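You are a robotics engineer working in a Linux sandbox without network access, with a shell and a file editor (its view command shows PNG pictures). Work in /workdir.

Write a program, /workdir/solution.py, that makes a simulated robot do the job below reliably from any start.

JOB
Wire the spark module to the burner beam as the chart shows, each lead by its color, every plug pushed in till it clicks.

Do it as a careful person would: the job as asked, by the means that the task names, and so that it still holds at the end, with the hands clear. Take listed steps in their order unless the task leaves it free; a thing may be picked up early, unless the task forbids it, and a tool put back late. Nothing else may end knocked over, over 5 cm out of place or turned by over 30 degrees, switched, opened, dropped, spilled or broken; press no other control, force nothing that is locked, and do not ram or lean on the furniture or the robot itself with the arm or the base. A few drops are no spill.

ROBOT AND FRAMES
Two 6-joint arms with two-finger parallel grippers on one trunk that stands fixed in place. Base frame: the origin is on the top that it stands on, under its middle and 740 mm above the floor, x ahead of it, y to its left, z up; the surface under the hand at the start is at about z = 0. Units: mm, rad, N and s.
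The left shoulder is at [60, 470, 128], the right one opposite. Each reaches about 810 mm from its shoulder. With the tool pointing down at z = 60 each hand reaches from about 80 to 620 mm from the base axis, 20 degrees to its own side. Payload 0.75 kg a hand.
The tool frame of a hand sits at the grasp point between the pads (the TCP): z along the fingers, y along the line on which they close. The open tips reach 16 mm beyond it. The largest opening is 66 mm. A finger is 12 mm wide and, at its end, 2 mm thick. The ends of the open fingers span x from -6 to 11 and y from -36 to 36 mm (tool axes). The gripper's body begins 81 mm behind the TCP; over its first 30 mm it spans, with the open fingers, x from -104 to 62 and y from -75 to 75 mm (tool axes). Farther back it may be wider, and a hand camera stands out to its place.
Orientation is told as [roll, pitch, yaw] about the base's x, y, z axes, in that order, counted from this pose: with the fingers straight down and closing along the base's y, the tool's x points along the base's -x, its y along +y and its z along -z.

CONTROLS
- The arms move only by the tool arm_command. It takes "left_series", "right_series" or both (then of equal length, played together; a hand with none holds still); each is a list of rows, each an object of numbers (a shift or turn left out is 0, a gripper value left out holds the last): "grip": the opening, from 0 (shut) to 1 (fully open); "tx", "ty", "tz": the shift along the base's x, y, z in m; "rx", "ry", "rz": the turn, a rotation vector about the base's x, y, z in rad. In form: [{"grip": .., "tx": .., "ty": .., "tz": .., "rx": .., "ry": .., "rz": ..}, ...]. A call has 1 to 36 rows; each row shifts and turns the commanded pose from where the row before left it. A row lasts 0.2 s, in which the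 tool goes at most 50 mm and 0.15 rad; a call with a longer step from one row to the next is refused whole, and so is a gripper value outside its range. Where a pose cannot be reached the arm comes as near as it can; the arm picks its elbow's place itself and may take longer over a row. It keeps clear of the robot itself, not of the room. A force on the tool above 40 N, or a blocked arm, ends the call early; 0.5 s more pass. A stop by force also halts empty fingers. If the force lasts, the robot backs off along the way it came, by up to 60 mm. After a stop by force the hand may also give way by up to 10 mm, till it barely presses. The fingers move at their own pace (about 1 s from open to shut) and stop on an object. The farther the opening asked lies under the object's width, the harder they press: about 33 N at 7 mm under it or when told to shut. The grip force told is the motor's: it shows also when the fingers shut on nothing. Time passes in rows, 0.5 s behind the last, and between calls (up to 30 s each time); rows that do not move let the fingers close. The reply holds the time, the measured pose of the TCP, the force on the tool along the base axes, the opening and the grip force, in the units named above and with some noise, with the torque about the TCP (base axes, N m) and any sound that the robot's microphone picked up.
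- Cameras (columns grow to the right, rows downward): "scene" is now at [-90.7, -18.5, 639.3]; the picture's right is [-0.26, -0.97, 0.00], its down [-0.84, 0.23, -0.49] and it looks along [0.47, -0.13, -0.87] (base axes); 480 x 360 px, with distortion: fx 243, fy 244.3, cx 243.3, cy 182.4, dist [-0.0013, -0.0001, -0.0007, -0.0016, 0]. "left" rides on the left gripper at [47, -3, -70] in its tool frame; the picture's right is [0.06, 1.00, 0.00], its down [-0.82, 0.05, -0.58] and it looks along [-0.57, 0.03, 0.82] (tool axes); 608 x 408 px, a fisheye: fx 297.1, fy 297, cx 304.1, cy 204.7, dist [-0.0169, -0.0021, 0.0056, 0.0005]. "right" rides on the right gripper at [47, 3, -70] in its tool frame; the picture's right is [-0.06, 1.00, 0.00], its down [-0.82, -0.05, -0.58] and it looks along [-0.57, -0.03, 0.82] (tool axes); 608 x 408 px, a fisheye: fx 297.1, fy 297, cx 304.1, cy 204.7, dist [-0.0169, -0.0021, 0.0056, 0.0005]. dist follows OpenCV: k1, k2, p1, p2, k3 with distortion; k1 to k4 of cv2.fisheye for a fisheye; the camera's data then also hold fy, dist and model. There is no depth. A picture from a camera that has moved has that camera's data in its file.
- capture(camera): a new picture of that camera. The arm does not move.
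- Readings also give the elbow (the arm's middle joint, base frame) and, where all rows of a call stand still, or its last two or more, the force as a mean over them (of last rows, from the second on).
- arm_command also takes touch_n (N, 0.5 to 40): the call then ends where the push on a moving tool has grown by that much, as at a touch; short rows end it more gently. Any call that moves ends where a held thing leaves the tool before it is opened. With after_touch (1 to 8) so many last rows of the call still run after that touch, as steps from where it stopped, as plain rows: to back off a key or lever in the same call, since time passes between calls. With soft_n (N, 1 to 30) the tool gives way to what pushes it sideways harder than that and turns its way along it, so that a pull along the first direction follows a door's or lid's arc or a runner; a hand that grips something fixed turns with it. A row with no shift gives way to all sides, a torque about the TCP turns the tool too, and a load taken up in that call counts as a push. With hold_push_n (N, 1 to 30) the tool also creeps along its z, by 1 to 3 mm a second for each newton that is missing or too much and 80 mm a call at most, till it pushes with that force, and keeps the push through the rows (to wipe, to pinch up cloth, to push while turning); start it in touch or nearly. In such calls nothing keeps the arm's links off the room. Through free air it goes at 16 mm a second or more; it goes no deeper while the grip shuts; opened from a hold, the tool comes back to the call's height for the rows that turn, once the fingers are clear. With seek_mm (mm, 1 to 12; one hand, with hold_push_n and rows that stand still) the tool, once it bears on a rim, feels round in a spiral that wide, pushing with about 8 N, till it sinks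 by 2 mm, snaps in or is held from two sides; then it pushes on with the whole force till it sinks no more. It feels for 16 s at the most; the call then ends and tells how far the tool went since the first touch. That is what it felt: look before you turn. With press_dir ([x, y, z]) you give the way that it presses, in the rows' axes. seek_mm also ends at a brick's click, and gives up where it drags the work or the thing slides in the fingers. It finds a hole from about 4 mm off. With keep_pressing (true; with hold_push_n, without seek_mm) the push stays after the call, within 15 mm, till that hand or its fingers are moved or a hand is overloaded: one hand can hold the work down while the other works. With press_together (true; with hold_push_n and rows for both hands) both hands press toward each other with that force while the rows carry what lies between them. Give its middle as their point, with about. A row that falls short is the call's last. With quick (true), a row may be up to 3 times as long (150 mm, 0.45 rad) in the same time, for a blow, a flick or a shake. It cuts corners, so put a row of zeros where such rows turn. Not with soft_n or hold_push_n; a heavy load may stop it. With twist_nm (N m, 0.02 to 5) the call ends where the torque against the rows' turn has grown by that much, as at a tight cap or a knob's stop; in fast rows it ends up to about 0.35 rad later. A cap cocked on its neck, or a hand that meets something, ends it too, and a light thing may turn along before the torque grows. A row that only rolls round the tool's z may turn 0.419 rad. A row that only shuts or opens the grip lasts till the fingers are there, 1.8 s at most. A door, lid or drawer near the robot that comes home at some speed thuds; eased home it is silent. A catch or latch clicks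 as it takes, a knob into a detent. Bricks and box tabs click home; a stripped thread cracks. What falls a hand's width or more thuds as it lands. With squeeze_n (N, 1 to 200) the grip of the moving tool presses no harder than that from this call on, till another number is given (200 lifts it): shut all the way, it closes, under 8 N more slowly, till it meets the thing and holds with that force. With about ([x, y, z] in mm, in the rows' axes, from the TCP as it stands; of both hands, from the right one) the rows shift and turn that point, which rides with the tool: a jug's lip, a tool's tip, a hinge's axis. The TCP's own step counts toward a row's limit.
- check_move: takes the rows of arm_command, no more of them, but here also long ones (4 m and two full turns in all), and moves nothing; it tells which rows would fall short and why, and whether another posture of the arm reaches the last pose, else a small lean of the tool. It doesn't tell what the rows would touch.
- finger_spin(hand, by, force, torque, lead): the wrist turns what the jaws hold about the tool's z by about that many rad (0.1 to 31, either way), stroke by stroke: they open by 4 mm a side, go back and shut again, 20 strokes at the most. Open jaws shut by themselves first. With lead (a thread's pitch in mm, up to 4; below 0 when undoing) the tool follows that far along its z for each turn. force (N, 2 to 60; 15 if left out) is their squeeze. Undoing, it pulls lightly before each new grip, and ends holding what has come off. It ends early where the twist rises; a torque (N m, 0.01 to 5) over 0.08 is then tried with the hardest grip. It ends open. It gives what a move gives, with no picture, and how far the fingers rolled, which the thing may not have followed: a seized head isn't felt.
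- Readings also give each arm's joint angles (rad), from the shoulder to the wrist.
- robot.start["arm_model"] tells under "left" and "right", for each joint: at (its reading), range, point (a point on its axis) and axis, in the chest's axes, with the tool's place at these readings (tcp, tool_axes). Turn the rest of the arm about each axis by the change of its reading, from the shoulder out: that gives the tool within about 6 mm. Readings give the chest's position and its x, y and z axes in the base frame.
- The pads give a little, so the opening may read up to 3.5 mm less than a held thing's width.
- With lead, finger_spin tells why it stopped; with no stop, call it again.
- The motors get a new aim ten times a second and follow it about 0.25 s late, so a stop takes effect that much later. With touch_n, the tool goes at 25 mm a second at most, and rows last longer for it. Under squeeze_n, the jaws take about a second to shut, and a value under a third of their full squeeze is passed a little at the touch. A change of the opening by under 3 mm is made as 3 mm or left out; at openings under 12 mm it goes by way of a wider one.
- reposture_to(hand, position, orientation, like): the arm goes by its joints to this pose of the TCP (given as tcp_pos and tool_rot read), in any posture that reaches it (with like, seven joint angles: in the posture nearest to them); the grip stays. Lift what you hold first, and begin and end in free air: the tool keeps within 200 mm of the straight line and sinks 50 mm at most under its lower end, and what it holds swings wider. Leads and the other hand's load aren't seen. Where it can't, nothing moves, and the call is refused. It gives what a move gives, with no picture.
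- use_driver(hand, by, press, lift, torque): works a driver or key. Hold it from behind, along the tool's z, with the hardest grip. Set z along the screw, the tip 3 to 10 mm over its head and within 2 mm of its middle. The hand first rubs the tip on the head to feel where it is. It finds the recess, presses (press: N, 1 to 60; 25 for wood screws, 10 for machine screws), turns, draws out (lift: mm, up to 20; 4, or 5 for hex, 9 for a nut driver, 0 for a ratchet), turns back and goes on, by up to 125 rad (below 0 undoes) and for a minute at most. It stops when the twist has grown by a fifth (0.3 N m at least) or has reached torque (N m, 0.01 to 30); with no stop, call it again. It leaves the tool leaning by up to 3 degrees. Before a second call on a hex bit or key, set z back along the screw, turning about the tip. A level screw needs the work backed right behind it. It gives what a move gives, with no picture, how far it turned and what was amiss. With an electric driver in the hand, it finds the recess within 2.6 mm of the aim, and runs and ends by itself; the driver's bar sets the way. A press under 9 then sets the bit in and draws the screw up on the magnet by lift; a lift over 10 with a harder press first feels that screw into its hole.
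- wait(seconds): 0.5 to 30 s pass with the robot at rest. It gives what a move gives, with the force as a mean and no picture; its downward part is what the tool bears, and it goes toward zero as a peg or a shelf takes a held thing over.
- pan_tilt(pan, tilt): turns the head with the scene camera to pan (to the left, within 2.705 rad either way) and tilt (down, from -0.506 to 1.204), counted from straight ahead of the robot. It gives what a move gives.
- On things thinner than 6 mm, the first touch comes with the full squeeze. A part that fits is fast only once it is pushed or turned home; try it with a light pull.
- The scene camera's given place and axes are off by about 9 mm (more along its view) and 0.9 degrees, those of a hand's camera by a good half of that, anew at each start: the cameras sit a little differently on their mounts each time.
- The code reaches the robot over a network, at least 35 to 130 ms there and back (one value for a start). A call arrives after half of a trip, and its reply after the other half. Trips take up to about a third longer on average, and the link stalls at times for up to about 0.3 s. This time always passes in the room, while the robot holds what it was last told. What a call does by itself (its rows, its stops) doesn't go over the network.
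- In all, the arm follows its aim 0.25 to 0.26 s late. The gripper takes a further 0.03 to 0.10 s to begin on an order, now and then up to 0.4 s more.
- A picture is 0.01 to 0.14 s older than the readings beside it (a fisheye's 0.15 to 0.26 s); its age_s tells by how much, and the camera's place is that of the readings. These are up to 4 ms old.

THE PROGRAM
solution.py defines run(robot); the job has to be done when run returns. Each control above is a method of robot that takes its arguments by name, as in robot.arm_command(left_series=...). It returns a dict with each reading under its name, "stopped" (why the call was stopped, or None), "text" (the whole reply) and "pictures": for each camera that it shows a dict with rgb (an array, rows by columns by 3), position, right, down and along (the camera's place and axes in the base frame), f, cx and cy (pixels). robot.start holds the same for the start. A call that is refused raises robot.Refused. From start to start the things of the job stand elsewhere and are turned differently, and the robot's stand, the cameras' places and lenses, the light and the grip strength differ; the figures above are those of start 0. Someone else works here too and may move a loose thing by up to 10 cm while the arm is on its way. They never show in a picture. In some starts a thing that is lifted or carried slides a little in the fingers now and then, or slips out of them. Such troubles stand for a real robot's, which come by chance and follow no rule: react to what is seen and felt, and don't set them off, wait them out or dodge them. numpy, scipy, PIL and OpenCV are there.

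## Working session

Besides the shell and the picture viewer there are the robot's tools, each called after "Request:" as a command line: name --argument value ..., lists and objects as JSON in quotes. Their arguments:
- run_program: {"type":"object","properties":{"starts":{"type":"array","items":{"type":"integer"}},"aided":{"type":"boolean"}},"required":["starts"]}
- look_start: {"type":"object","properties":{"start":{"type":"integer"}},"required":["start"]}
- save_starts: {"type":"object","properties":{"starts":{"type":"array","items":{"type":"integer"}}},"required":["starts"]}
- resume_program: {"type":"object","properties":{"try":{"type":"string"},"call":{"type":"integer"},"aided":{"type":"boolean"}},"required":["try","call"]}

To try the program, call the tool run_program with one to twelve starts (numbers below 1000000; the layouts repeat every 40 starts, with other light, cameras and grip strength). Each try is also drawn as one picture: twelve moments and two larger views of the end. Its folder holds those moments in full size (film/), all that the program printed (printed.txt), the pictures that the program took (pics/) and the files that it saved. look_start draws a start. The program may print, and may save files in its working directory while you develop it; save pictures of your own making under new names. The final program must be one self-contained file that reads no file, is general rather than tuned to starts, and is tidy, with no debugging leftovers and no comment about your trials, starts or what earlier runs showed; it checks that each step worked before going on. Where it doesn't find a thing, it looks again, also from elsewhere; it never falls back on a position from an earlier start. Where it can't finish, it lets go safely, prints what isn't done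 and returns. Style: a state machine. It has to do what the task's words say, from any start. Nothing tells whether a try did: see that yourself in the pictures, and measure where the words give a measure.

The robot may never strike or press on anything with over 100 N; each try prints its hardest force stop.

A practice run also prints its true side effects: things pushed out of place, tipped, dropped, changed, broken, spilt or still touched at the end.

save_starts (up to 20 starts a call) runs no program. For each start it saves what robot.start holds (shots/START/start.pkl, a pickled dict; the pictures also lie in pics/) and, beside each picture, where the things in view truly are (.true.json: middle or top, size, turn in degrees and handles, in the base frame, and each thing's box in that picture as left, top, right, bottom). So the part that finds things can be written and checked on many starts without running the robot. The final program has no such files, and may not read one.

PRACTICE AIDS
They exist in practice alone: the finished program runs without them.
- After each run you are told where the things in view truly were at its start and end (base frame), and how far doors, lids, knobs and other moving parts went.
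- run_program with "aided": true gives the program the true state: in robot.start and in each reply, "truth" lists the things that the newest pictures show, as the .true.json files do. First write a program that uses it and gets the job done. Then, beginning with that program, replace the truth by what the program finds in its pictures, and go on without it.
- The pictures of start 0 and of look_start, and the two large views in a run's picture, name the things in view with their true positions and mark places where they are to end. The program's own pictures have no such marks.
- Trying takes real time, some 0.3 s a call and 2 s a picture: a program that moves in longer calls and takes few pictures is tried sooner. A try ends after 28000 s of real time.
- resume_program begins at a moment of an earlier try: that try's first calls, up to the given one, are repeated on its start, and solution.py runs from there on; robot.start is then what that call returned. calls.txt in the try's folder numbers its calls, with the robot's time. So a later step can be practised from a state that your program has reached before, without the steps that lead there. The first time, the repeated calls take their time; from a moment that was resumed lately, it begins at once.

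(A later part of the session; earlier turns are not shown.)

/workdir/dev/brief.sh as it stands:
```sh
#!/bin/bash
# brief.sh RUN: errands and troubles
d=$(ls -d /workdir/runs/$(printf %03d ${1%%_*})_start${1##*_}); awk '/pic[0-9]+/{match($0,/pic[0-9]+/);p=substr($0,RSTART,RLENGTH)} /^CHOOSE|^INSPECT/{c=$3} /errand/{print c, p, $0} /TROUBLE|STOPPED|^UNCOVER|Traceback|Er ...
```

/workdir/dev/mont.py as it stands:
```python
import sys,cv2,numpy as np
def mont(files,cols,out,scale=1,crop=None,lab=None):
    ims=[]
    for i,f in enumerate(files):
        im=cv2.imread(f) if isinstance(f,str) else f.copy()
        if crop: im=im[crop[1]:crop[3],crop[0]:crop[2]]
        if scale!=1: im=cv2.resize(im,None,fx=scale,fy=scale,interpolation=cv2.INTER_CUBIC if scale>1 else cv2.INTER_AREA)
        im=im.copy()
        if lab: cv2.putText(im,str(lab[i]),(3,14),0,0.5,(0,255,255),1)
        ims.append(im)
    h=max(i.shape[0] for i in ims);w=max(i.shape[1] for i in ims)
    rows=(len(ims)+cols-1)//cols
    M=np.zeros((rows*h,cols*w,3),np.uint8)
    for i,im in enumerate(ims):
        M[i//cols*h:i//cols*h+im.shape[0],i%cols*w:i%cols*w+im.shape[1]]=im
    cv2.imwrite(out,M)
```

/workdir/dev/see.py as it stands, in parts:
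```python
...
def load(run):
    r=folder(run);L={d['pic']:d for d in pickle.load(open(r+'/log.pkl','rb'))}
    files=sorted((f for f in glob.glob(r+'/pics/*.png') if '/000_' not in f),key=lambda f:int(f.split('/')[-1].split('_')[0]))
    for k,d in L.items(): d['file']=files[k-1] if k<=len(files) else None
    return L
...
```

```bash
cd /workdir; for s in 1 2 3 4; do echo == $s; dev/brief.sh 14_$s; grep -h ' gap ' runs/014_start$s/trace.txt | awk '{printf "%s ", $NF}'; echo; done
```

```text
== 1
#37 pic17 errand left 0.5 False [-105.8 53.8 6.2] y-10.5 r-0.0 -> ('beam', '1') [ 19.2 245. 32. ] y0.0 roll 0.00
 pic23 HEARD snap
#62 pic25 errand right 0.5 False [-118.2 -19.9 5.6] y-66.7 r-0.0 -> ('module', 'B') [-12.8 34. 32. ] y0.0 roll 0.00
 pic32 HEARD snap
#90 pic34 errand right 0.5 False [ -79.6 -101.4 6.3] y6.3 r-0.0 -> ('module', 'C') [-12.8 0. 32. ] y0.0 roll 0.00
 pic40 HEARD snap
#114 pic42 errand right 0.3 False [ -69.3 -182. 3.3] y-4.4 r-0.0 -> ('beam', '4') [ 19.2 -255. 32. ] y0.0 roll 0.00
 pic48 HEARD snap
#139 pic50 errand right 0.5 False [-96.5 125.7 6.5] y2.0 r-0.0 -> ('beam', '3') [ 19.2 -185. 32. ] y0.0 roll 0.00
 pic56 HEARD snap
 pic58 UNCOVER blue #169 sim 294 real 375
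#178 pic60 errand right 0.5 False [-107.9 145.1 6.1] y69.2 -> ('module', 'D') [-12.8 -34. 32. ] y0.0 roll 0.00
 pic66 HEARD snap
#204 pic68 errand right 0.5 False [ -66.1 -146.9 8.7] y5.8 r-0.0 -> ('beam', '2') [ 19.2 165. 32. ] y0.0 roll 0.25
 pic77 HEARD snap
#235 pic79 errand right 0.5 False [ -88.1 -200.5 9.6] y-85.7 r-0.0 -> ('module', 'A') [-12.8 68. 32. ] y0.0 roll 0.00
 pic85 HEARD snap
 pic93 UNCOVER green #277 sim 477 real 617
 pic94 TROUBLE the fingers have missed the green cable
 pic97 UNCOVER green #292 sim 508 real 643
 pic100 UNCOVER green #305 sim 534 real 672
#314 pic102 errand right 0.3 False [-100.9 -141.8 8.9] y20.8 r-0.0 -> ('beam', 'GND') [ 19.2 -120. 32. ] y0.0 roll 0.00
 pic108 HEARD snap
#338 pic110 errand right 0.5 False [-44.6 122.9 9. ] y46.8 r-0.0 -> ('module', 'GND') [-12.8 -68. 32. ] y0.0 roll 0.00
 pic116 HEARD snap
-0.0 -0.4 -0.3 0.5 0.4 -0.5 -0.4 -0.4 -0.4 -0.4 0.3 0.7 -0.4 -0.5 -0.4 -0.2 -0.2 -0.3 -0.0 0.2 
== 2
#39 pic18 errand left 0.5 False [-91.6 39.6 5.2] y-12.8 r-0.0 -> ('beam', '1') [ 19.2 245. 32. ] y0.0 roll 0.00
 pic24 HEARD snap
#64 pic26 errand right 0.5 False [-119.1 -24.4 3.9] y-66.3 r-0.0 -> ('module', 'B') [-12.8 34. 32. ] y0.0 roll 0.00
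 pic33 HEARD snap
#91 pic35 errand right 0.3 False [-112.9 -160.7 3.6] y21.7 -> ('beam', '4') [ 19.2 -255. 32. ] y0.0 roll 0.00
 pic42 HEARD snap
#119 pic44 errand right 0.3 False [-140.9 -79. 4.3] y51.8 r-0.0 -> ('module', 'C') [-12.8 0. 32. ] y0.0 roll 0.00
 pic50 HEARD snap
#143 pic52 errand right 0.5 False [-31.4 102.1 4.8] y15.1 r-0.0 -> ('beam', '3') [ 19.2 -185. 32. ] y0.0 roll 0.00
 pic58 HEARD snap
#170 pic60 errand right 0.6 False [-45.7 152. 5.9] y61.2 -> ('module', 'D') [-12.8 -34. 32. ] y0.0 roll 0.00
 pic67 HEARD snap
#198 pic69 errand right 0.6 False [-152.7 153.5 4.2] y2.8 -> ('beam', 'GND') [ 19.2 -120. 32. ] y0.0 roll 0.00
 pic76 HEARD snap
#228 pic78 errand right 0.6 False [-162. 201.3 4.8] y90.7 -> ('module', 'GND') [-12.8 -68. 32. ] y0.0 roll 0.00
 pic84 HEARD snap
#255 pic87 errand right 0.5 False [-105.6 -231.7 4.9] y-67.6 r-0.0 -> None [-170. 29.6 6.5] y0.0 roll 0.00
#270 pic91 errand left 0.5 False [-173.8 39.3 6.6] y19.3 r-0.0 -> ('beam', '2') [ 19.2 165. 32. ] y0.0 roll 0.00
 pic98 HEARD snap
#297 pic101 errand right 0.5 False [-137.9 -190.7 4.4] y-99.0 r-0.0 -> ('module', 'A') [-12.8 68. 32. ] y0.0 roll 0.25
 pic111 HEARD snap
-0.1 -0.4 1.1 -0.7 -0.3 -0.4 -0.1 -0.8 -0.4 -0.3 -0.1 -0.4 -0.5 0.1 0.1 -0.5 -0.9 -0.3 -0.3 0.8 
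== 3
#39 pic18 errand left 0.5 False [-115.2 23.1 4.3] y3.4 r-0.0 -> ('beam', '1') [ 19.2 245. 32. ] y0.0 roll 0.00
 pic24 HEARD snap
#65 pic26 errand right 0.5 False [-139.7 0.9 5.3] y-68.4 r-0.0 -> ('module', 'B') [-12.8 34. 32. ] y0.0 roll 0.00
 pic34 HEARD snap
#94 pic36 errand right 0.5 False [ -10.3 -119.6 7.8] y-23.9 -> ('module', 'C') [-12.8 0. 32. ] y0.0 roll 0.00
 pic43 TROUBLE the fingers do not get down round the white plug
#112 pic44 errand right 0.5 False [ -8.8 -119.3 5. ] y-24.0 r-0.0 -> ('module', 'C') [-12.8 0. 32. ] y0.0 roll 0.00
 pic48 STOPPED stopped in row 3 (right hand): the force on the tool passed its limit at 40 N (the readings are f
 pic48 TROUBLE the right arm was stopped: stopped in row 3 (right hand): the force on the tool passed its limit at 
 pic49 UNCOVER white #127 sim 220 real 290
#135 pic51 errand right 0.5 False [-43.6 -81.3 7.4] y-22.2 r-0.0 -> ('module', 'C') [-12.8 0. 32. ] y0.0 roll 0.00
 pic57 HEARD snap
#160 pic59 errand right 0.5 False [ -44.8 -191.6 6.7] y-26.1 -> ('beam', '4') [ 19.2 -255. 32. ] y0.0 roll 0.00
 pic67 HEARD snap
#190 pic70 errand left 0.5 False [-42.8 81.9 6.8] y-43.1 -> None [-150. 48.6 6.5] y0.0 roll 0.00
#206 pic74 errand right 0.5 False [-142.7 27.3 6.5] y-40.8 -> ('beam', '3') [ 19.2 -185. 32. ] y0.0 roll 0.00
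 pic81 HEARD snap
#234 pic83 errand right 0.6 False [-42.2 143.5 6.3] y52.6 r-0.0 -> ('module', 'D') [-12.8 -34. 32. ] y0.0 roll 0.00
 pic90 HEARD snap
#262 pic93 errand left 0.5 False [-181. 149. 7.] y-13.9 r-0.0 -> None [-210. 88.2 6.5] y0.0 roll 0.00
#278 pic97 errand right 0.5 False [-207.7 88.4 4.5] y-8.5 r-0.0 -> ('beam', 'GND') [ 19.2 -120. 32. ] y0.0 roll 0.00
 pic103 HEARD snap
#304 pic105 errand right 0.6 False [-170.8 195.4 5.7] y95.5 -> ('module', 'GND') [-12.8 -68. 32. ] y0.0 roll 0.00
 pic111 HEARD snap
#330 pic114 errand right 0.4 False [ -19.7 -298.2 5.6] y2.6 -> None [-230. -130.5 6.5] y-74.5 roll 0.00
#345 pic119 errand right 0.5 False [-217.2 -120.6 6.9] y4.0 -> None [-210. -50.6 6.5] y-34.4 roll 0.00
#360 pic124 errand left 0.5 False [-208. -53.3 5.6] y-10.7 -> ('beam', '2') [ 19.2 165. 32. ] y0.0 roll 0.00
 pic156 TROUBLE the yellow plug is not to be made out in the fingers
#456 pic157 errand left 0.5 False [-129.4 165.7 5.4] y7.0 -> ('beam', '2') [ 19.2 165. 32. ] y0.0 roll 0.00
 pic163 HEARD snap
#482 pic165 errand right 0.5 False [-124.8 -191.5 6.1] y-90.6 -> ('module', 'A') [-12.8 68. 32. ] y0.0 roll 0.25
 pic171 HEARD snap
-0.1 -0.1 -0.6 -0.2 -0.6 0.4 -0.2 0.3 -0.3 -0.2 -0.1 -0.4 -0.1 0.1 -0.3 0.6 0.4 -0.2 -0.7 -0.7 
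== 4
#39 pic18 errand left 0.5 False [-91.9 59.4 3.9] y13.3 r-0.0 -> ('beam', '1') [ 19.2 245. 32. ] y0.0 roll 0.00
 pic24 HEARD snap
#65 pic26 errand right 0.5 False [-82.2 -23.9 3.6] y-37.1 r-0.0 -> ('module', 'B') [-12.8 34. 32. ] y0.0 roll 0.00
 pic32 HEARD snap
#89 pic34 errand right 0.3 False [-120.3 -158.9 5.3] y32.3 r-0.0 -> ('beam', '4') [ 19.2 -255. 32. ] y0.0 roll 0.00
 pic40 HEARD snap
#113 pic42 errand right 0.3 False [-160.2 -91.6 3.6] y45.1 r-0.0 -> ('module', 'C') [-12.8 0. 32. ] y0.0 roll 0.00
 pic48 HEARD snap
#138 pic65 errand right 0.5 False [-105.3 82.5 5.3] y21.0 -> ('module', 'D') [-12.8 -34. 32. ] y0.0 roll 0.00
 pic72 TROUBLE the fingers do not get down round the blue plug
#190 pic86 errand right 0.5 False [-108. 78.1 7. ] y18.7 -> ('module', 'D') [-12.8 -34. 32. ] y0.0 roll 0.00
 pic93 TROUBLE the fingers do not get down round the blue plug
 pic107 UNCOVER blue #276 sim 505 real 617
 pic108 TROUBLE the blue plug is not to be made out
#280 pic122 errand right 0.5 False [-105.3 82.2 6.2] y20.9 -> ('beam', '3') [ 19.2 -185. 32. ] y0.0 roll 0.00
 pic129 TROUBLE the fingers do not get down round the blue plug
 pic129 HEARD thud
#330 pic130 errand right 0.5 False [-102.3 87.8 5.4] y1.7 r-0.0 -> ('module', 'D') [-12.8 -34. 32. ] y0.0 roll 0.00
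 pic137 TROUBLE the fingers do not get down round the blue plug
#350 pic138 errand right 0.5 False [-102.2 84.1 6.2] y2.5 r-0.0 -> ('module', 'D') [-12.8 -34. 32. ] y0.0 roll 0.00
 pic144 STOPPED stopped in row 2 (right hand): the force on the tool passed its limit at 40 N (the readings are f
 pic144 TROUBLE the right arm was stopped: stopped in row 2 (right hand): the force on the tool passed its limit at 
 pic145 UNCOVER blue #369 sim 655 real 797
#377 pic147 errand right 0.5 False [-119.4 64.4 7.5] y12.3 r-0.0 -> ('module', 'D') [-12.8 -34. 32. ] y0.0 roll 0.00
 pic156 HEARD snap
#407 pic159 errand right 0.5 False [-118.8 -238.3 4.4] y-110.8 r-0.0 -> None [-190. 29.2 6.5] y0.0 roll 0.00
#426 pic165 errand left 0.5 False [-190.6 21. 14.6] y-15.5 -> ('beam', '2') [ 19.2 165. 32. ] y0.0 roll 0.00
 pic174 TROUBLE the yellow plug has shifted too far in the fingers
#454 pic177 errand left 0.5 False [-127.9 161.4 7.1] y18.0 -> ('beam', '2') [ 19.2 165. 32. ] y0.0 roll 0.00
 pic183 HEARD snap
#487 pic185 errand right 0.5 False [-104.8 -145.4 2.5] y-68.0 r-0.0 -> ('module', 'A') [-12.8 68. 32. ] y0.0 roll 0.25
 pic188 STOPPED stopped in row 14 (right hand): the force on the tool passed its limit at 40 N (the readings are 
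 pic188 TROUBLE the right arm was stopped: stopped in row 14 (right hand): the force on the tool passed its limit at
#503 pic189 errand left 0.7 False [-183.8 -92.2 7. ] y-113.8 r-0.0 -> ('module', 'A') [-12.8 68. 32. ] y0.0 roll 0.00
 pic196 HEARD snap
#531 pic199 errand left 0.5 False [-117.2 244.9 3.7] y33.0 r-0.0 -> None [-210. 68.8 6.5] y0.0 roll 0.00
#546 pic203 errand right 0.5 False [-207. 71.2 4.6] y-32.7 r-0.0 -> ('beam', 'GND') [ 19.2 -120. 32. ] y0.0 roll 0.00
 pic212 HEARD snap
#577 pic214 errand right 0.6 False [-164.6 183.7 2.3] y99.2 -> ('module', 'GND') [-12.8 -68. 32. ] y0.0 roll 0.00
 pic220 HEARD snap
#603 pic225 errand right 0.5 False [-54.7 3.6 5.3] y-39.8 r-0.0 -> ('beam', '3') [ 19.2 -185. 32. ] y0.0 roll 0.00
 pic226 UNCOVER blue #615 sim 1093 real 1376
 pic228 UNCOVER blue #625 sim 1114 real 1398
#633 pic230 errand right 0.5 False [-198.9 -11. 2.2] y-77.2 r-0.0 -> ('beam', '3') [ 19.2 -185. 32. ] y0.0 roll 0.00
 pic236 HEARD snap
0.5 0.1 1.0 -0.3 -0.5 1.0 0.6 -0.1 -0.1 -0.6 1.9 -0.6 -0.3 0.2 -0.2 -0.4 -0.0 0.4 1.0 0.1 
```

View /workdir/runs/014_start4/film.png

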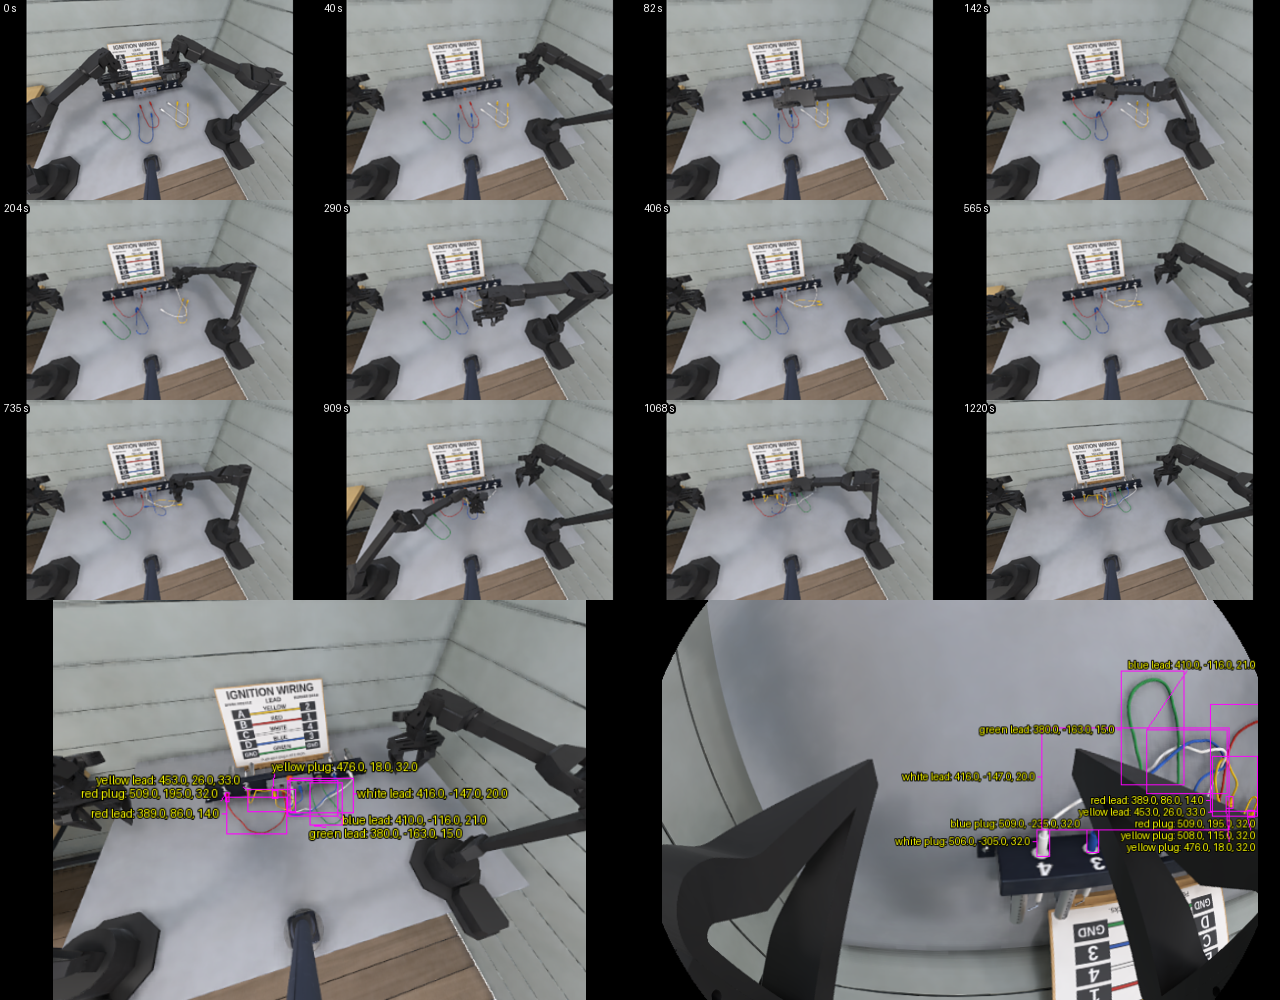

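```bash
cd /workdir/dev; cat > g1.py <<'E'
from see import *
run=sys.argv[1];colour=sys.argv[2];L=load(run);last=None
for k,d in L.items():
    t=[(x['centre'],x['yaw'],x['tilt']) for x in d['truth'] or [] if x['name']==colour+' plug' and abs(x['centre'][1]-float(sys.argv[3]))<6 and x['centre'][2]>28]
    if t and t!=last: print(k,d['state'],d['colour'],t);last=t
E
python3 g1.py 14_4 white -305; python3 g1.py 14_2 white -305;  sed -n '/#99 /,/#114/p' ../runs/014_start4/trace.txt | cut -c1-200; python3 see.py 14_4 41,49,158,184,213,237-246 4 0.65
```

```text
38 align white [([456.0, -300.0, 40.0], -91.0, 92)]
39 align white [([481.0, -305.0, 32.0], -90.0, 89)]
40 align white [([492.0, -307.0, 31.0], -90.0, 90)]
41 check white [([507.0, -305.0, 32.0], -90.0, 90)]
170 align yellow [([507.0, -305.0, 32.0], -91.0, 90)]
189 locate yellow [([506.0, -304.0, 32.0], -91.0, 91)]
193 align yellow [([506.0, -305.0, 32.0], -91.0, 90)]
39 align white [([453.0, -305.0, 39.0], -90.0, 92)]
40 align white [([482.0, -305.0, 31.0], -90.0, 90)]
41 align white [([491.0, -305.0, 33.0], -90.0, 89)]
42 push white [([505.0, -305.0, 32.0], -91.0, 91)]
43 check white [([508.0, -305.0, 32.0], -90.0, 91)]
91 locate yellow [([508.0, -304.0, 32.0], -92.0, 90)]
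95 align yellow [([508.0, -304.0, 32.0], -91.0, 90)]
98 align yellow [([508.0, -305.0, 32.0], -91.0, 90)]
105 align yellow [([508.0, -302.0, 32.0], -100.0, 89)]
106 align yellow [([507.0, -302.0, 32.0], -98.0, 90)]
107 align yellow [([507.0, -304.0, 32.0], -94.0, 90)]
108 align yellow [([507.0, -304.0, 32.0], -93.0, 90)]
111 align yellow [([507.0, -304.0, 32.0], -92.0, 90)]
112 check yellow [([507.0, -304.0, 32.0], -93.0, 90)]
   #99 r mv [ -33.6 -255.    49.2] err [-0.   4.7  2. ] rot [ 0.1 -0.1  0.3] F [-9.  -2.7  1.2] w 11.5  st 0.00
   #100 pic38 r marks 3 jump [-0.4  0.3  0.6] cpu 0.8
     refit white [ -34.3 -249.8   40. ] y-0.7 r2.8 d [ 0.3  0.1 -0.7] T[326.0, -141.0, 7.0] y34 r0 T[456.0, -300.0, 40.0] y-1 r2
     pin [-40.1   4.9   9.2] held [ 3.8  0.1 11.3] vs first [-0.1  0.1  0.7] [ 0.3 -2.7  0.9]
   #101 r mv [  -7.3 -255.1   43.9] err [-0.   0.4  0.1] rot [-0.1 -0.1 -0.2] F [-10.6  -4.9  -1. ] w 11.5  st 0.00
   #102 pic39 r marks 3 jump [ 0.5 -0.1  0.2] cpu 1.0
     refit white [  -8.2 -254.7   32.7] y-0.1 r-0.7 d [-0.1  0.1 -0.3] T[326.0, -141.0, 7.0] y37 r0 T[481.0, -305.0, 32.0] y0 r-1
     pin [-13.9   0.2   0.4] held [ 4.1  0.1 10.8] vs first [0.2 0.1 0.2] [ 0.3 -1.9  0.8]
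   #103 r mv [   2.9 -255.1   43.5] err [ 0.7 -1.8 -0.1] rot [-0.1  0.  -0.2] F [-8.1 -3.3  1.1] w 11.5  st 0.00
   #104 pic40 r marks 4 jump [-0.1  0.4 -0. ] cpu 1.2
     refit white [   2.4 -256.4   31.9] y0.2 r0.8 d [-0.   0.1 -0.3] T[326.0, -141.0, 7.0] y39 r0 T[492.0, -307.0, 31.0] y0 r0
     pin [-3.3 -1.3  0.3] held [ 4.   0.1 10.8] vs first [0.1 0.1 0.3] [ 0.1 -2.9  0.4]
PUSH white #104 sim 206 real 280
   #105 r mv [   8.  -255.1   43.5] err [3.  0.4 0.5] rot [ 0.1 -0.2  0.2] F [-14.9  -0.9   2. ] w 11.5 11.0 st 0.00
   #106 r mv [  13.1 -255.1   43.5] err [1.8 0.3 0.7] rot [0.2 0.1 0.2] F [-17.   -2.9   0.9] w 11.5 11.0 st 0.00
   #107 r mv [  16.8 -255.1   43.5] err [-0.4  0.3  0.9] rot [0.1 0.4 0. ] F [-23.5  -3.9   3.5] w 11.5 11.0 st 0.00
     HEARD snap
   #108 r mv [  18.3 -255.1   43.5] err [1.  0.5 0.6] rot [ 0.1  0.1 -0.1] F [-29.3  -5.5   1.4] w 11.5 11.0 st 0.00
RELEASE white #108 sim 214 real 287
   #109 r mv [  19.3 -254.7   44.1] err [-0.1  0.  -0.1] rot [0.1 0.1 0. ] F [-15.6  -2.3   8. ] w 11.5  st 0.00
   #110 grip 23.0 -> 22.7 sq 0.1
   #111 r mv [   4.  -254.3   89. ] err [-0.3 -0.2 -2.2] rot [ 0.2  0.1 -0.2] F [10.7  3.3 -3.7] w 22.7  st 0.00
CHECK white #111 sim 220 real 290
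   #112 r mv [  -3.4 -255.    94.1] err [-1.  -0.8 -0. ] rot [ 0.  -0.3 -0. ] F [-9.  -3.7  0.5] w 65.9  st 0.00
   #113 pic41 r marks 6 jump [ 0.  -0.3  0.3] cpu 1.3
     refit white [  18.2 -254.9   32.9] y-0.2 r-0.3 d [-1.   0.1  0.9] T[328.0, -141.0, 7.0] y47 r0 T[507.0, -305.0, 32.0] y0 r0
     gap white ('beam', '4') 1.0
CHOOSE white #113 sim 221 real 295
LOCATE white #113 sim 221 real 295
   #114 r mv [-192.9  -92.4  180. ] err [ 1.8 -0.1  1.4] rot [ 0.1 -0.   0.1] F [-5.8 -8.2 -4.4] w 65.9  st 0.00
```

View /workdir/v/a.png

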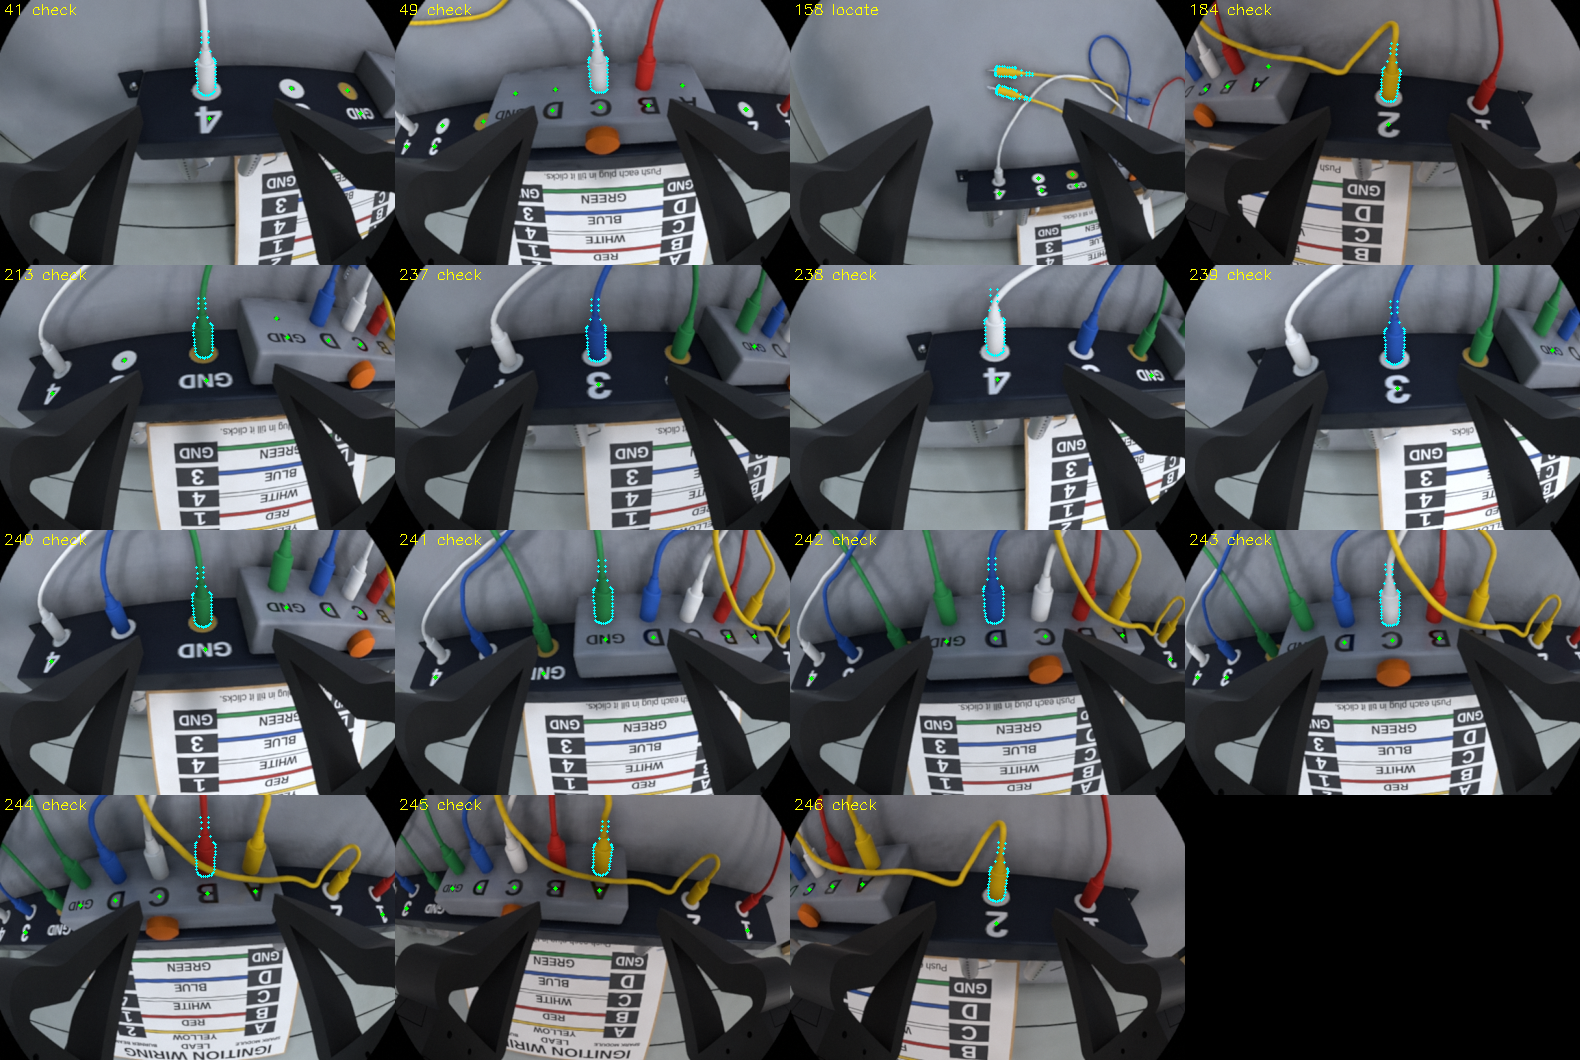

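```bash
cd /workdir/dev; sed -n '/#94 sim/,/#127 sim/p' ../runs/014_start3/trace.txt | cut -c1-190|head -60; echo; sed -n '/#360 sim/,/#402 /p' ../runs/014_start3/trace.txt | sed 's/ T\[.*\(T\[.*\)/ \1/' | cut -c1-170; python3 see.py 14_3 36,38,39,43,48,127,128,129,131,133,134,153 4 0.65
```

```text
CHOOSE red #94 sim 166 real 228
LOCATE white #94 sim 166 real 228
   #95 r mv [ -65.  -155.9  180. ] err [ 1.4  2.1 -1.5] rot [-0.1  0.4  0.5] F [-0.9 -0.4 -6.3] w 66.1  st 0.00
   #96 pic36 r marks 6 jump [0.8 0.4 0.8] cpu 1.4
     found white ['1.20 [ -44.4 -191.5    6.2] y-25.9 r-2.8', '1.20 [ -10.3 -119.6    7.8] y-23.9 r-4.9'] T[479.0, -170.0, 7.0] y-26 r0 T[444.0, -242.0, 7.0] y-26 r0
PLAN white #96 sim 172 real 234
   errand right 0.5 False [ -10.3 -119.6    7.8] y-23.9 r0.0 -> ('module', 'C') [-12.8   0.   32. ] y0.0 r0.0 roll 0.00
REACH white #96 sim 172 real 234
   #97 r mv [ -11.6 -119.    74.8] err [0.7 1.3 0.5] rot [ 0.2  0.1 -0.1] F [-8.9 -9.1 -1.5] w 43.9  st 0.00
   #98 pic37 r marks 7 jump [-0.8 -0.5  1.4] cpu 1.9
     found white ['1.20 [ -44.7 -191.7    6.8] y-26.3 r0.1', '1.05 [ -10.  -119.7    7.1] y-26.0 r-0.7'] T[479.0, -170.0, 7.0] y-26 r0 T[444.0, -242.0, 7.0] y-26 r0
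   #99 r mv [ -11.2 -119.1   36.1] err [ 1.5 -2.6 -0.3] rot [ 0.  -0.1 -0.3] F [-4.5 -4.6  2.2] w 26.8  st 0.00
   #100 pic38 r marks 2 jump [0.6 0.9 1.9] cpu 1.1
     refit white [ -10.  -119.7    6.7] y-26.1 r-0.6 d [ 0.1 -0.  -0.4] T[479.0, -170.0, 7.0] y-26 r0 T[444.0, -242.0, 7.0] y-26 r0
   #101 r mv [ -11.1 -119.1   18.7] err [ 3.6 -3.6 10.3] rot [ 0.4 -1.1 -1.4] F [-1.7 -3.5 16.7] w 25.4  st 0.00
   #102 pic39 r marks 1 jump [ 0.  -0.9 -1.1] cpu 0.5
     refit white [ -10.3 -119.8    7. ] y-26.0 r-0.5 d [-0.3 -0.3  0.3] T[479.0, -170.0, 7.0] y-26 r0 T[444.0, -242.0, 7.0] y-26 r0
   #103 r mv [ -11.5 -119.2   25. ] err [ 3.9 -4.8  3.2] rot [ 0.2 -0.9 -1.3] F [ -8.4 -15.7   9. ] w 25.6  st 0.00
   #104 pic40 r marks 1 jump [-0. -0. -0.] cpu 0.4
     refit white [ -10.4 -119.9    7. ] y-25.8 r-0.5 d [-0.  -0.1 -0. ] T[479.0, -170.0, 7.0] y-26 r0 T[444.0, -242.0, 7.0] y-26 r0
   #105 r mv [ -11.6 -119.3   19. ] err [ 4.1 -3.9  8.9] rot [ 0.5 -0.9 -1.4] F [-1.7 -8.9 21.5] w 24.5  st 0.00
   #106 pic41 r marks 1 jump [ 0.1 -0.1  0. ] cpu 0.4
     refit white [ -10.4 -119.9    6.9] y-25.8 r-0.4 d [-0.  -0.  -0.1] T[479.0, -170.0, 7.0] y-26 r0 T[444.0, -242.0, 7.0] y-26 r0
   #107 r mv [ -11.6 -119.3   24.9] err [ 4.2 -4.6  3.3] rot [ 0.1 -0.5 -1.1] F [ -9.6 -21.2  14.2] w 24.8  st 0.00
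   #108 pic42 r marks 1 jump [0.  0.  0.1] cpu 0.4
     refit white [ -10.2 -120.     6.8] y-25.9 r-0.3 d [ 0.2 -0.  -0. ] T[479.0, -170.0, 7.0] y-26 r0 T[444.0, -242.0, 7.0] y-26 r0
   #109 r mv [ -11.5 -119.4   18.9] err [ 4.2 -4.   9.2] rot [ 0.4 -0.6 -1.2] F [ -2.4 -12.4  24.7] w 24.1  st 0.00
   #110 pic43 r marks 1 jump [ 0. -0.  0.] cpu 0.4
     refit white [ -10.4 -119.8    7. ] y-25.8 r-0.6 d [-0.2  0.   0.1] T[479.0, -170.0, 7.0] y-26 r0 T[444.0, -242.0, 7.0] y-26 r0
  TROUBLE the fingers do not get down round the white plug
RECOVER white #110 sim 191 real 259
   #111 grip 24.1 -> 24.3 sq 0.1
   #112 r mv [  -7.3 -123.4   80. ] err [-10.5  13.7 -18.9] rot [-0.9  2.1  3. ] F [ 0.2 -1.4 -5.9] w 23.6  st 0.00
CHOOSE white #112 sim 195 real 260
LOCATE white #112 sim 195 real 260
   #113 r mv [ -65.  -155.6  180. ] err [-1.5  2.9 -6. ] rot [-0.2  0.2  1. ] F [-11.4  -6.6  -5.2] w 66.1  st 0.00
   #114 pic44 r marks 6 jump [0.  0.4 0.3] cpu 1.2
     found white ['1.20 [ -44.5 -191.5    6.7] y-25.9 r-2.2', '1.20 [  -8.8 -119.3    5. ] y-24.0 r-4.5'] T[479.0, -170.0, 7.0] y-26 r0 T[444.0, -242.0, 7.0] y-26 r0
PLAN white #114 sim 198 real 265
   errand right 0.5 False [  -8.8 -119.3    5. ] y-24.0 r-0.0 -> ('module', 'C') [-12.8   0.   32. ] y0.0 r0.0 roll 0.00
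REACH white #114 sim 198 real 265
   #115 r mv [ -10.1 -118.7   72. ] err [-0.1 -0.6 -0.6] rot [ 0.1  0.3 -0.3] F [-8.5 -8.7 -0.1] w 43.9  st 0.00
   #116 pic45 r marks 8 jump [-0.2 -0.5  1.5] cpu 1.9
     found white ['1.17 [ -44.4 -191.8    6.7] y-26.3 r-0.2', '1.05 [  -9.9 -119.7    7. ] y-25.9 r-1.1'] T[479.0, -170.0, 7.0] y-26 r0 T[444.0, -242.0, 7.0] y-26 r0
   #117 r mv [ -14.5 -117.4   36.2] err [ 0.9 -0.3  4.9] rot [ 0.1 -0.7 -0.3] F [-2.4 -4.6  7.2] w 26.3  st 0.00
   #118 pic46 r marks 2 jump [ 0.6  0.  -0. ] cpu 1.2
     refit white [  -9.7 -119.8    6.7] y-25.9 r-0.7 d [ 0.2 -0.1 -0.3] T[479.0, -170.0, 7.0] y-26 r0 T[444.0, -242.0, 7.0] y-26 r0
   #119 r mv [ -14.5 -117.5   18.8] err [ 2.   0.4 18.8] rot [ 0.8 -1.5 -1. ] F [-12.5  -9.3  26.7] w 23.9  st 0.00
   #120 pic47 r marks 2 jump [ 0.3 -0.3 -0.3] cpu 0.9
     refit white [  -9.8 -119.7    6.7] y-25.9 r-0.4 d [-0.1  0.1 -0. ] T[479.0, -170.0, 7.0] y-26 r0 T[444.0, -242.0, 7.0] y-26 r0
   #121 r mv [ -14.6 -117.3   24.7] err [ 2.2 -0.9 11.9] rot [ 0.9 -1.  -0.8] F [-12.  -10.6  25.2] w 24.5  st 0.00
   #122 pic48 r marks 2 jump [-0.   0.2 -0. ] cpu 0.8
     refit white [  -9.7 -119.7    6.6] y-26.1 r-0.4 d [ 0.  -0.  -0.1] T[479.0, -170.0, 7.0] y-26 r0 T[444.0, -242.0, 7.0] y-26 r0
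     STOPPED stopped in row 3 (right hand): the force on the tool passed its limit at 40 N (the readings are from after the stop); the commanded pose is now the measured one
  TROUBLE the right arm was stopped: stopped in row 3 (right hand): the force on the tool passed its limit at 40 N (the readings are from after the stop); the commanded pose is now the measu
RECOVER white #123 sim 215 real 284
   #124 grip 25.4 -> 25.7 sq 0.0
   #125 r mv [ -12.7 -118.9   80. ] err [ 0.4  3.9 -5. ] rot [0.  0.2 1.1] F [-0.1 -1.2 -6.1] w 27.0  st 0.00
CHOOSE white #125 sim 217 real 285
LOCATE white #125 sim 217 real 285

CHOOSE yellow #360 sim 640 real 759
LOCATE yellow #360 sim 640 real 759
   #361 r mv [-162.7 -197.4  180. ] err [-0.2 -1.   3.6] rot [ 0.3 -0.3  0.2] F [ 0.4  1.1 -5.4] w 66.1  st 0.00
   #362 pic123 r marks 3 jump [-0.   0.3 -0.5] cpu 0.6
     found yellow ['1.07 [-208.   -53.3    5.6] y-10.7 r3.4'] T[412.0, -370.0, 7.0] y-47 r0
   #363 r mv [ -85.1 -344.3  180. ] err [ 2.4  2.1 -4.5] rot [-0.1  0.4 -0. ] F [-9.  -2.  -4.4] w 66.1  st 0.00
   #364 pic124 r marks 1 jump [0.1 0.6 0.4] cpu 0.4
     found yellow ['1.20 [ -76.3 -319.3    5.7] y-44.6 r-8.9'] T[412.0, -370.0, 7.0] y-47 r0
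PLAN yellow #364 sim 645 real 765
   errand left 0.5 False [-208.   -53.3    5.6] y-10.7 r0.0 -> ('beam', '2') [ 19.2 165.   32. ] y0.0 r0.0 roll 0.00
REACH yellow #364 sim 645 real 766
   #365 r mv [-182.2 -341.3  230.3] err [-1.6 -1.2  2.9] rot [ 0.1 -0.6 -0.1] F [7.7 2.4 3.3] w 66.1  st 0.00
   #366 l mv [-209.4  -53.1   72.6] err [-0.7 -1.8 -4. ] rot [-0.3  0.2 -0.2] F [-5.  21.3 -1.5] w 43.9  st 0.44
   #367 pic125 l marks 3 jump [-0.4  0.6 -0.3] cpu 0.5
     found yellow ['1.15 [-207.   -53.6    5.8] y-9.0 r-1.4', '0.69 [ -75.6 -319.5    6.3] y-48.8 r-5.7'] T[412.0, -370.0, 7.0] y-47 r0
   #368 l mv [-208.2  -53.5   34.8] err [-0.8 -0.3  0.9] rot [-0.1  0.  -0.2] F [-0.8  2.9  2.9] w 27.0  st 0.42
   #369 pic126 l marks 2 jump [ 0.2 -0.5  0.3] cpu 0.4
     refit yellow [-206.7  -53.3    5.5] y-9.0 r-0.7 d [ 0.3  0.4 -0.3] T[412.0, -370.0, 7.0] y-47 r0
   #370 l mv [-208.   -53.1   17.5] err [-0.8 -0.1  2.2] rot [0.  0.2 0. ] F [ 1.6 -2.9  4.6] w 27.0  st 0.35
   #371 pic127 l marks 2 jump [ 0.5 -0.1 -0.4] cpu 0.4
     refit yellow [-206.5  -53.4    5.8] y-9.0 r-0.8 d [ 0.3 -0.   0.3] T[412.0, -370.0, 7.0] y-47 r0
GRASP yellow #371 sim 656 real 775
   #372 grip 0 -> 11.5 sq 32.9
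ALIGN yellow #372 sim 658 real 776
   #373 l mv [-36.3 165.   51.5] err [ 1.9 -0.4 -2.5] rot [ 0.2 -0.4 -0.1] F [-8.   8.2  0.8] w 11.5  st 0.00
   #374 pic128 l marks 4 jump [-0.6 -0.5 -0.2] cpu 0.7
     refit yellow [-31.7 164.4  36.1] y-0.4 r2.1 d [1.1 0.3 0.8] T[367.0, -255.0, 7.0] y-80 r-1
     pin [-37.5  -0.8   5. ] held [ 3.3  0.3 12.7] vs first [-1.3  0.3 -0.2] [ 0.1 -1.8  0.3]
   #375 l mv [-11.  164.7  44.8] err [-1.5 -0.5  2.4] rot [0.1 0.1 0. ] F [-9.4  9.6 -0.5] w 11.5  st 0.00
   #376 pic129 l marks 3 jump [ 0.9 -0.2 -0.1] cpu 0.8
     refit yellow [ -9.3 164.5  34.1] y1.4 r-3.2 d [0.7 0.5 0.6] T[366.0, -253.0, 7.0] y-83 r-2
     pin [-15.1   0.2   0.7] held [ 3.7  0.5 12.7] vs first [-0.9  0.5 -0.2] [-0.5  1.2 -1. ]
   #377 l mv [ -1.3 164.5  44.9] err [-0.2  1.4  0.2] rot [-0.   0.3 -0. ] F [ 2.5 -1.8  3.4] w 11.5  st 0.00
   #378 pic130 l marks 4 jump [-0.4 -0.8  0.3] cpu 0.8
     refit yellow [  0.9 165.3  32.2] y-1.1 r-2.5 d [0.6 0.3 0.3] T[365.0, -250.0, 7.0] y-86 r-2
     pin [-4.9 -0.2 -0.9] held [ 4.   0.3 12.9] vs first [-0.7  0.3  0. ] [-0.   3.5 -0.1]
PUSH yellow #378 sim 666 real 793
   #379 l mv [  3.3 164.7  45. ] err [-0.   0.1 -0.6] rot [-0.2 -0.1  0.1] F [-6.7 -0.5  2.9] w 11.5 11.0 st 0.00
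   #380 l mv [  5.3 164.7  45. ] err [-0.1  0.1 -1.5] rot [-0.2  0.1  0. ] F [-15.9   6.4  -1.4] w 11.5 11.0 st 0.00
   #381 l mv [  7.2 164.7  45. ] err [-0.4 -0.2 -1.8] rot [ 0.1  0.1 -0. ] F [-17.4   6.9  -1.9] w 11.5 11.0 st 0.00
   #382 l mv [  8.8 164.7  45. ] err [ 0.7 -0.2 -1.6] rot [0.1 0.3 0.2] F [-18.2   8.1  -1.4] w 11.5 11.0 st 0.00
   #383 l mv [ 11.4 164.7  45. ] err [-1.5 -0.2 -1.3] rot [-0.1  0.4  0.3] F [-11.4  -0.8  -6.8] w 11.5 11.0 st 0.00
   #384 l mv [ 11.9 164.7  45. ] err [-1.6 -0.3 -1.2] rot [-0.1  0.4  0.2] F [-19.2   2.  -10.8] w 11.5 17.0 st 0.00
   #385 pic131 l marks 3 jump [ 0.3  0.5 -0.7] cpu 0.6
     refit yellow [ 13.4 165.3  30.1] y0.9 r-0.7 d [0.1 0.5 0.5] T[365.0, -248.0, 7.0] y269 r-2
     pin [ 7.7  0.7 -2.2] held [ 4.3  0.5 12.5] vs first [-0.3  0.5 -0.3] [-0.3  3.8 -0.7]
   #386 l mv [ 12.4 164.6  44.9] err [-0.8  0.9 -1.8] rot [ 0.   0.5 -0.3] F [-14.9  -7.1  -6.6] w 11.5 23.0 st 0.00
   #387 pic132 l marks 3 jump [-0.  -0.  -0.1] cpu 0.7
     refit yellow [ 14.5 165.8  30. ] y-0.4 r-0.6 d [0.1 0.4 0.5] T[365.0, -247.0, 7.0] y268 r-2
     pin [ 8.8  0.6 -2.3] held [ 4.3  0.4 12.5] vs first [-0.3  0.4 -0.4] [-0.3  4.  -0.6]
   #388 l mv [ -6.2 165.4  42.9] err [ 0.2  0.1 -2.3] rot [-0.   0.1 -0.1] F [ 10.1 -10.4  -3.8] w 11.5  st 0.00
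   #389 pic133 l marks 3 jump [ 0.6 -0.   0. ] cpu 0.6
     refit yellow [ -1.8 165.9  27.5] y-1.1 r0.2 d [0.7 0.4 0.3] T[365.0, -248.0, 7.0] y268 r-3
     pin [-7.6  0.4 -4.4] held [ 3.8  0.4 13. ] vs first [-0.8  0.4  0.1] [-0.1  3.1 -0.1]
ALIGN yellow #389 sim 680 real 814
   #390 l mv [ -1.8 164.6  45.1] err [-1.3 -0.6  2.9] rot [-0.3 -0.2  0.1] F [-9.3  9.8  0.3] w 11.5  st 0.00
   #391 pic134 l marks 4 jump [-0.4 -0.3  0.4] cpu 0.8
     refit yellow [ -0.5 164.   35.6] y0.4 r-1.2 d [0.2 0.4 0.5] T[365.0, -248.0, 7.0] y268 r-3
     pin [-6.2 -0.8  3. ] held [ 4.2  0.4 12.6] vs first [-0.4  0.4 -0.3] [-0.2  4.5 -0.4]
   #392 l mv [ -1.6 164.6  44.8] err [ 0.2 -0.  -1. ] rot [-0.1  0.1  0.3] F [-8.1  9.   0.5] w 11.5  st 0.00
   #393 pic135 l marks 4 jump [-0.  -0.2 -0. ] cpu 1.1
     refit yellow [  2.  164.8  31. ] y0.3 r-0.1 d [0.3 0.4 0.4] T[365.0, -248.0, 7.0] y268 r-3
     pin [-3.7 -0.1 -1.1] held [ 4.2  0.4 12.6] vs first [-0.5  0.4 -0.2] [-0.2  4.5 -0.4]
PUSH yellow #393 sim 685 real 823
   #394 l mv [  3.3 164.6  44.8] err [-0.4 -0.2  0.1] rot [ 0.   0.3 -0.1] F [-20.5   9.9   0.2] w 11.5 11.0 st 0.00
   #395 l mv [  4.9 164.6  44.8] err [ 2.4  0.3 -1.9] rot [0.2 0.2 0.3] F [-14.    4.3  -0.8] w 11.5 11.0 st 0.00
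   #396 l mv [  9.3 164.6  44.8] err [-0.3  0.7 -1.4] rot [-0.   0.6 -0.3] F [ -9.    0.2 -11.1] w 11.5 11.0 st 0.00
   #397 l mv [ 10.9 164.6  44.8] err [-1.1  0.5 -2. ] rot [0.  0.5 0.4] F [-20.3   8.8   0.7] w 11.5 11.0 st 0.00
   #398 l mv [ 11.6 164.6  44.8] err [-0.9  0.7 -1.6] rot [-0.   0.6  0.1] F [-22.3   5.6 -10.2] w 11.5 17.0 st 0.00
   #399 pic136 l marks 3 jump [ 0.2 -0.2 -0.5] cpu 0.8
     refit yellow [ 14.  165.5  29.8] y0.2 r0.1 d [0.2 0.5 0.4] T[365.0, -247.0, 7.0] y268 r-2
     pin [ 8.2  0.6 -2.1] held [ 4.3  0.5 12.6] vs first [-0.3  0.5 -0.3] [-0.3  3.9 -0.5]
   #400 l mv [ 12.9 164.6  44.9] err [-0.4  0.5 -1.7] rot [-0.1  0.5  0.2] F [-29.    6.2  -0.2] w 11.5 23.0 st 0.00
   #401 pic137 l marks 3 jump [-0.1  0.1 -0.2] cpu 0.7
     refit yellow [ 15.2 165.6  30.2] y0.3 r-0.9 d [0.1 0.4 0.5] T[365.0, -247.0, 7.0] y267 r-2
     pin [ 9.5  0.7 -2.3] held [ 4.3  0.4 12.5] vs first [-0.3  0.4 -0.4] [-0.3  4.3 -0.6]
   #402 l mv [ -6.2 165.2  43. ] err [ 0.4 -0.  -2.7] rot [-0.1  0.2 -0.2] F [  9.9 -10.6  -3.7] w 11.5  st 0.00
```

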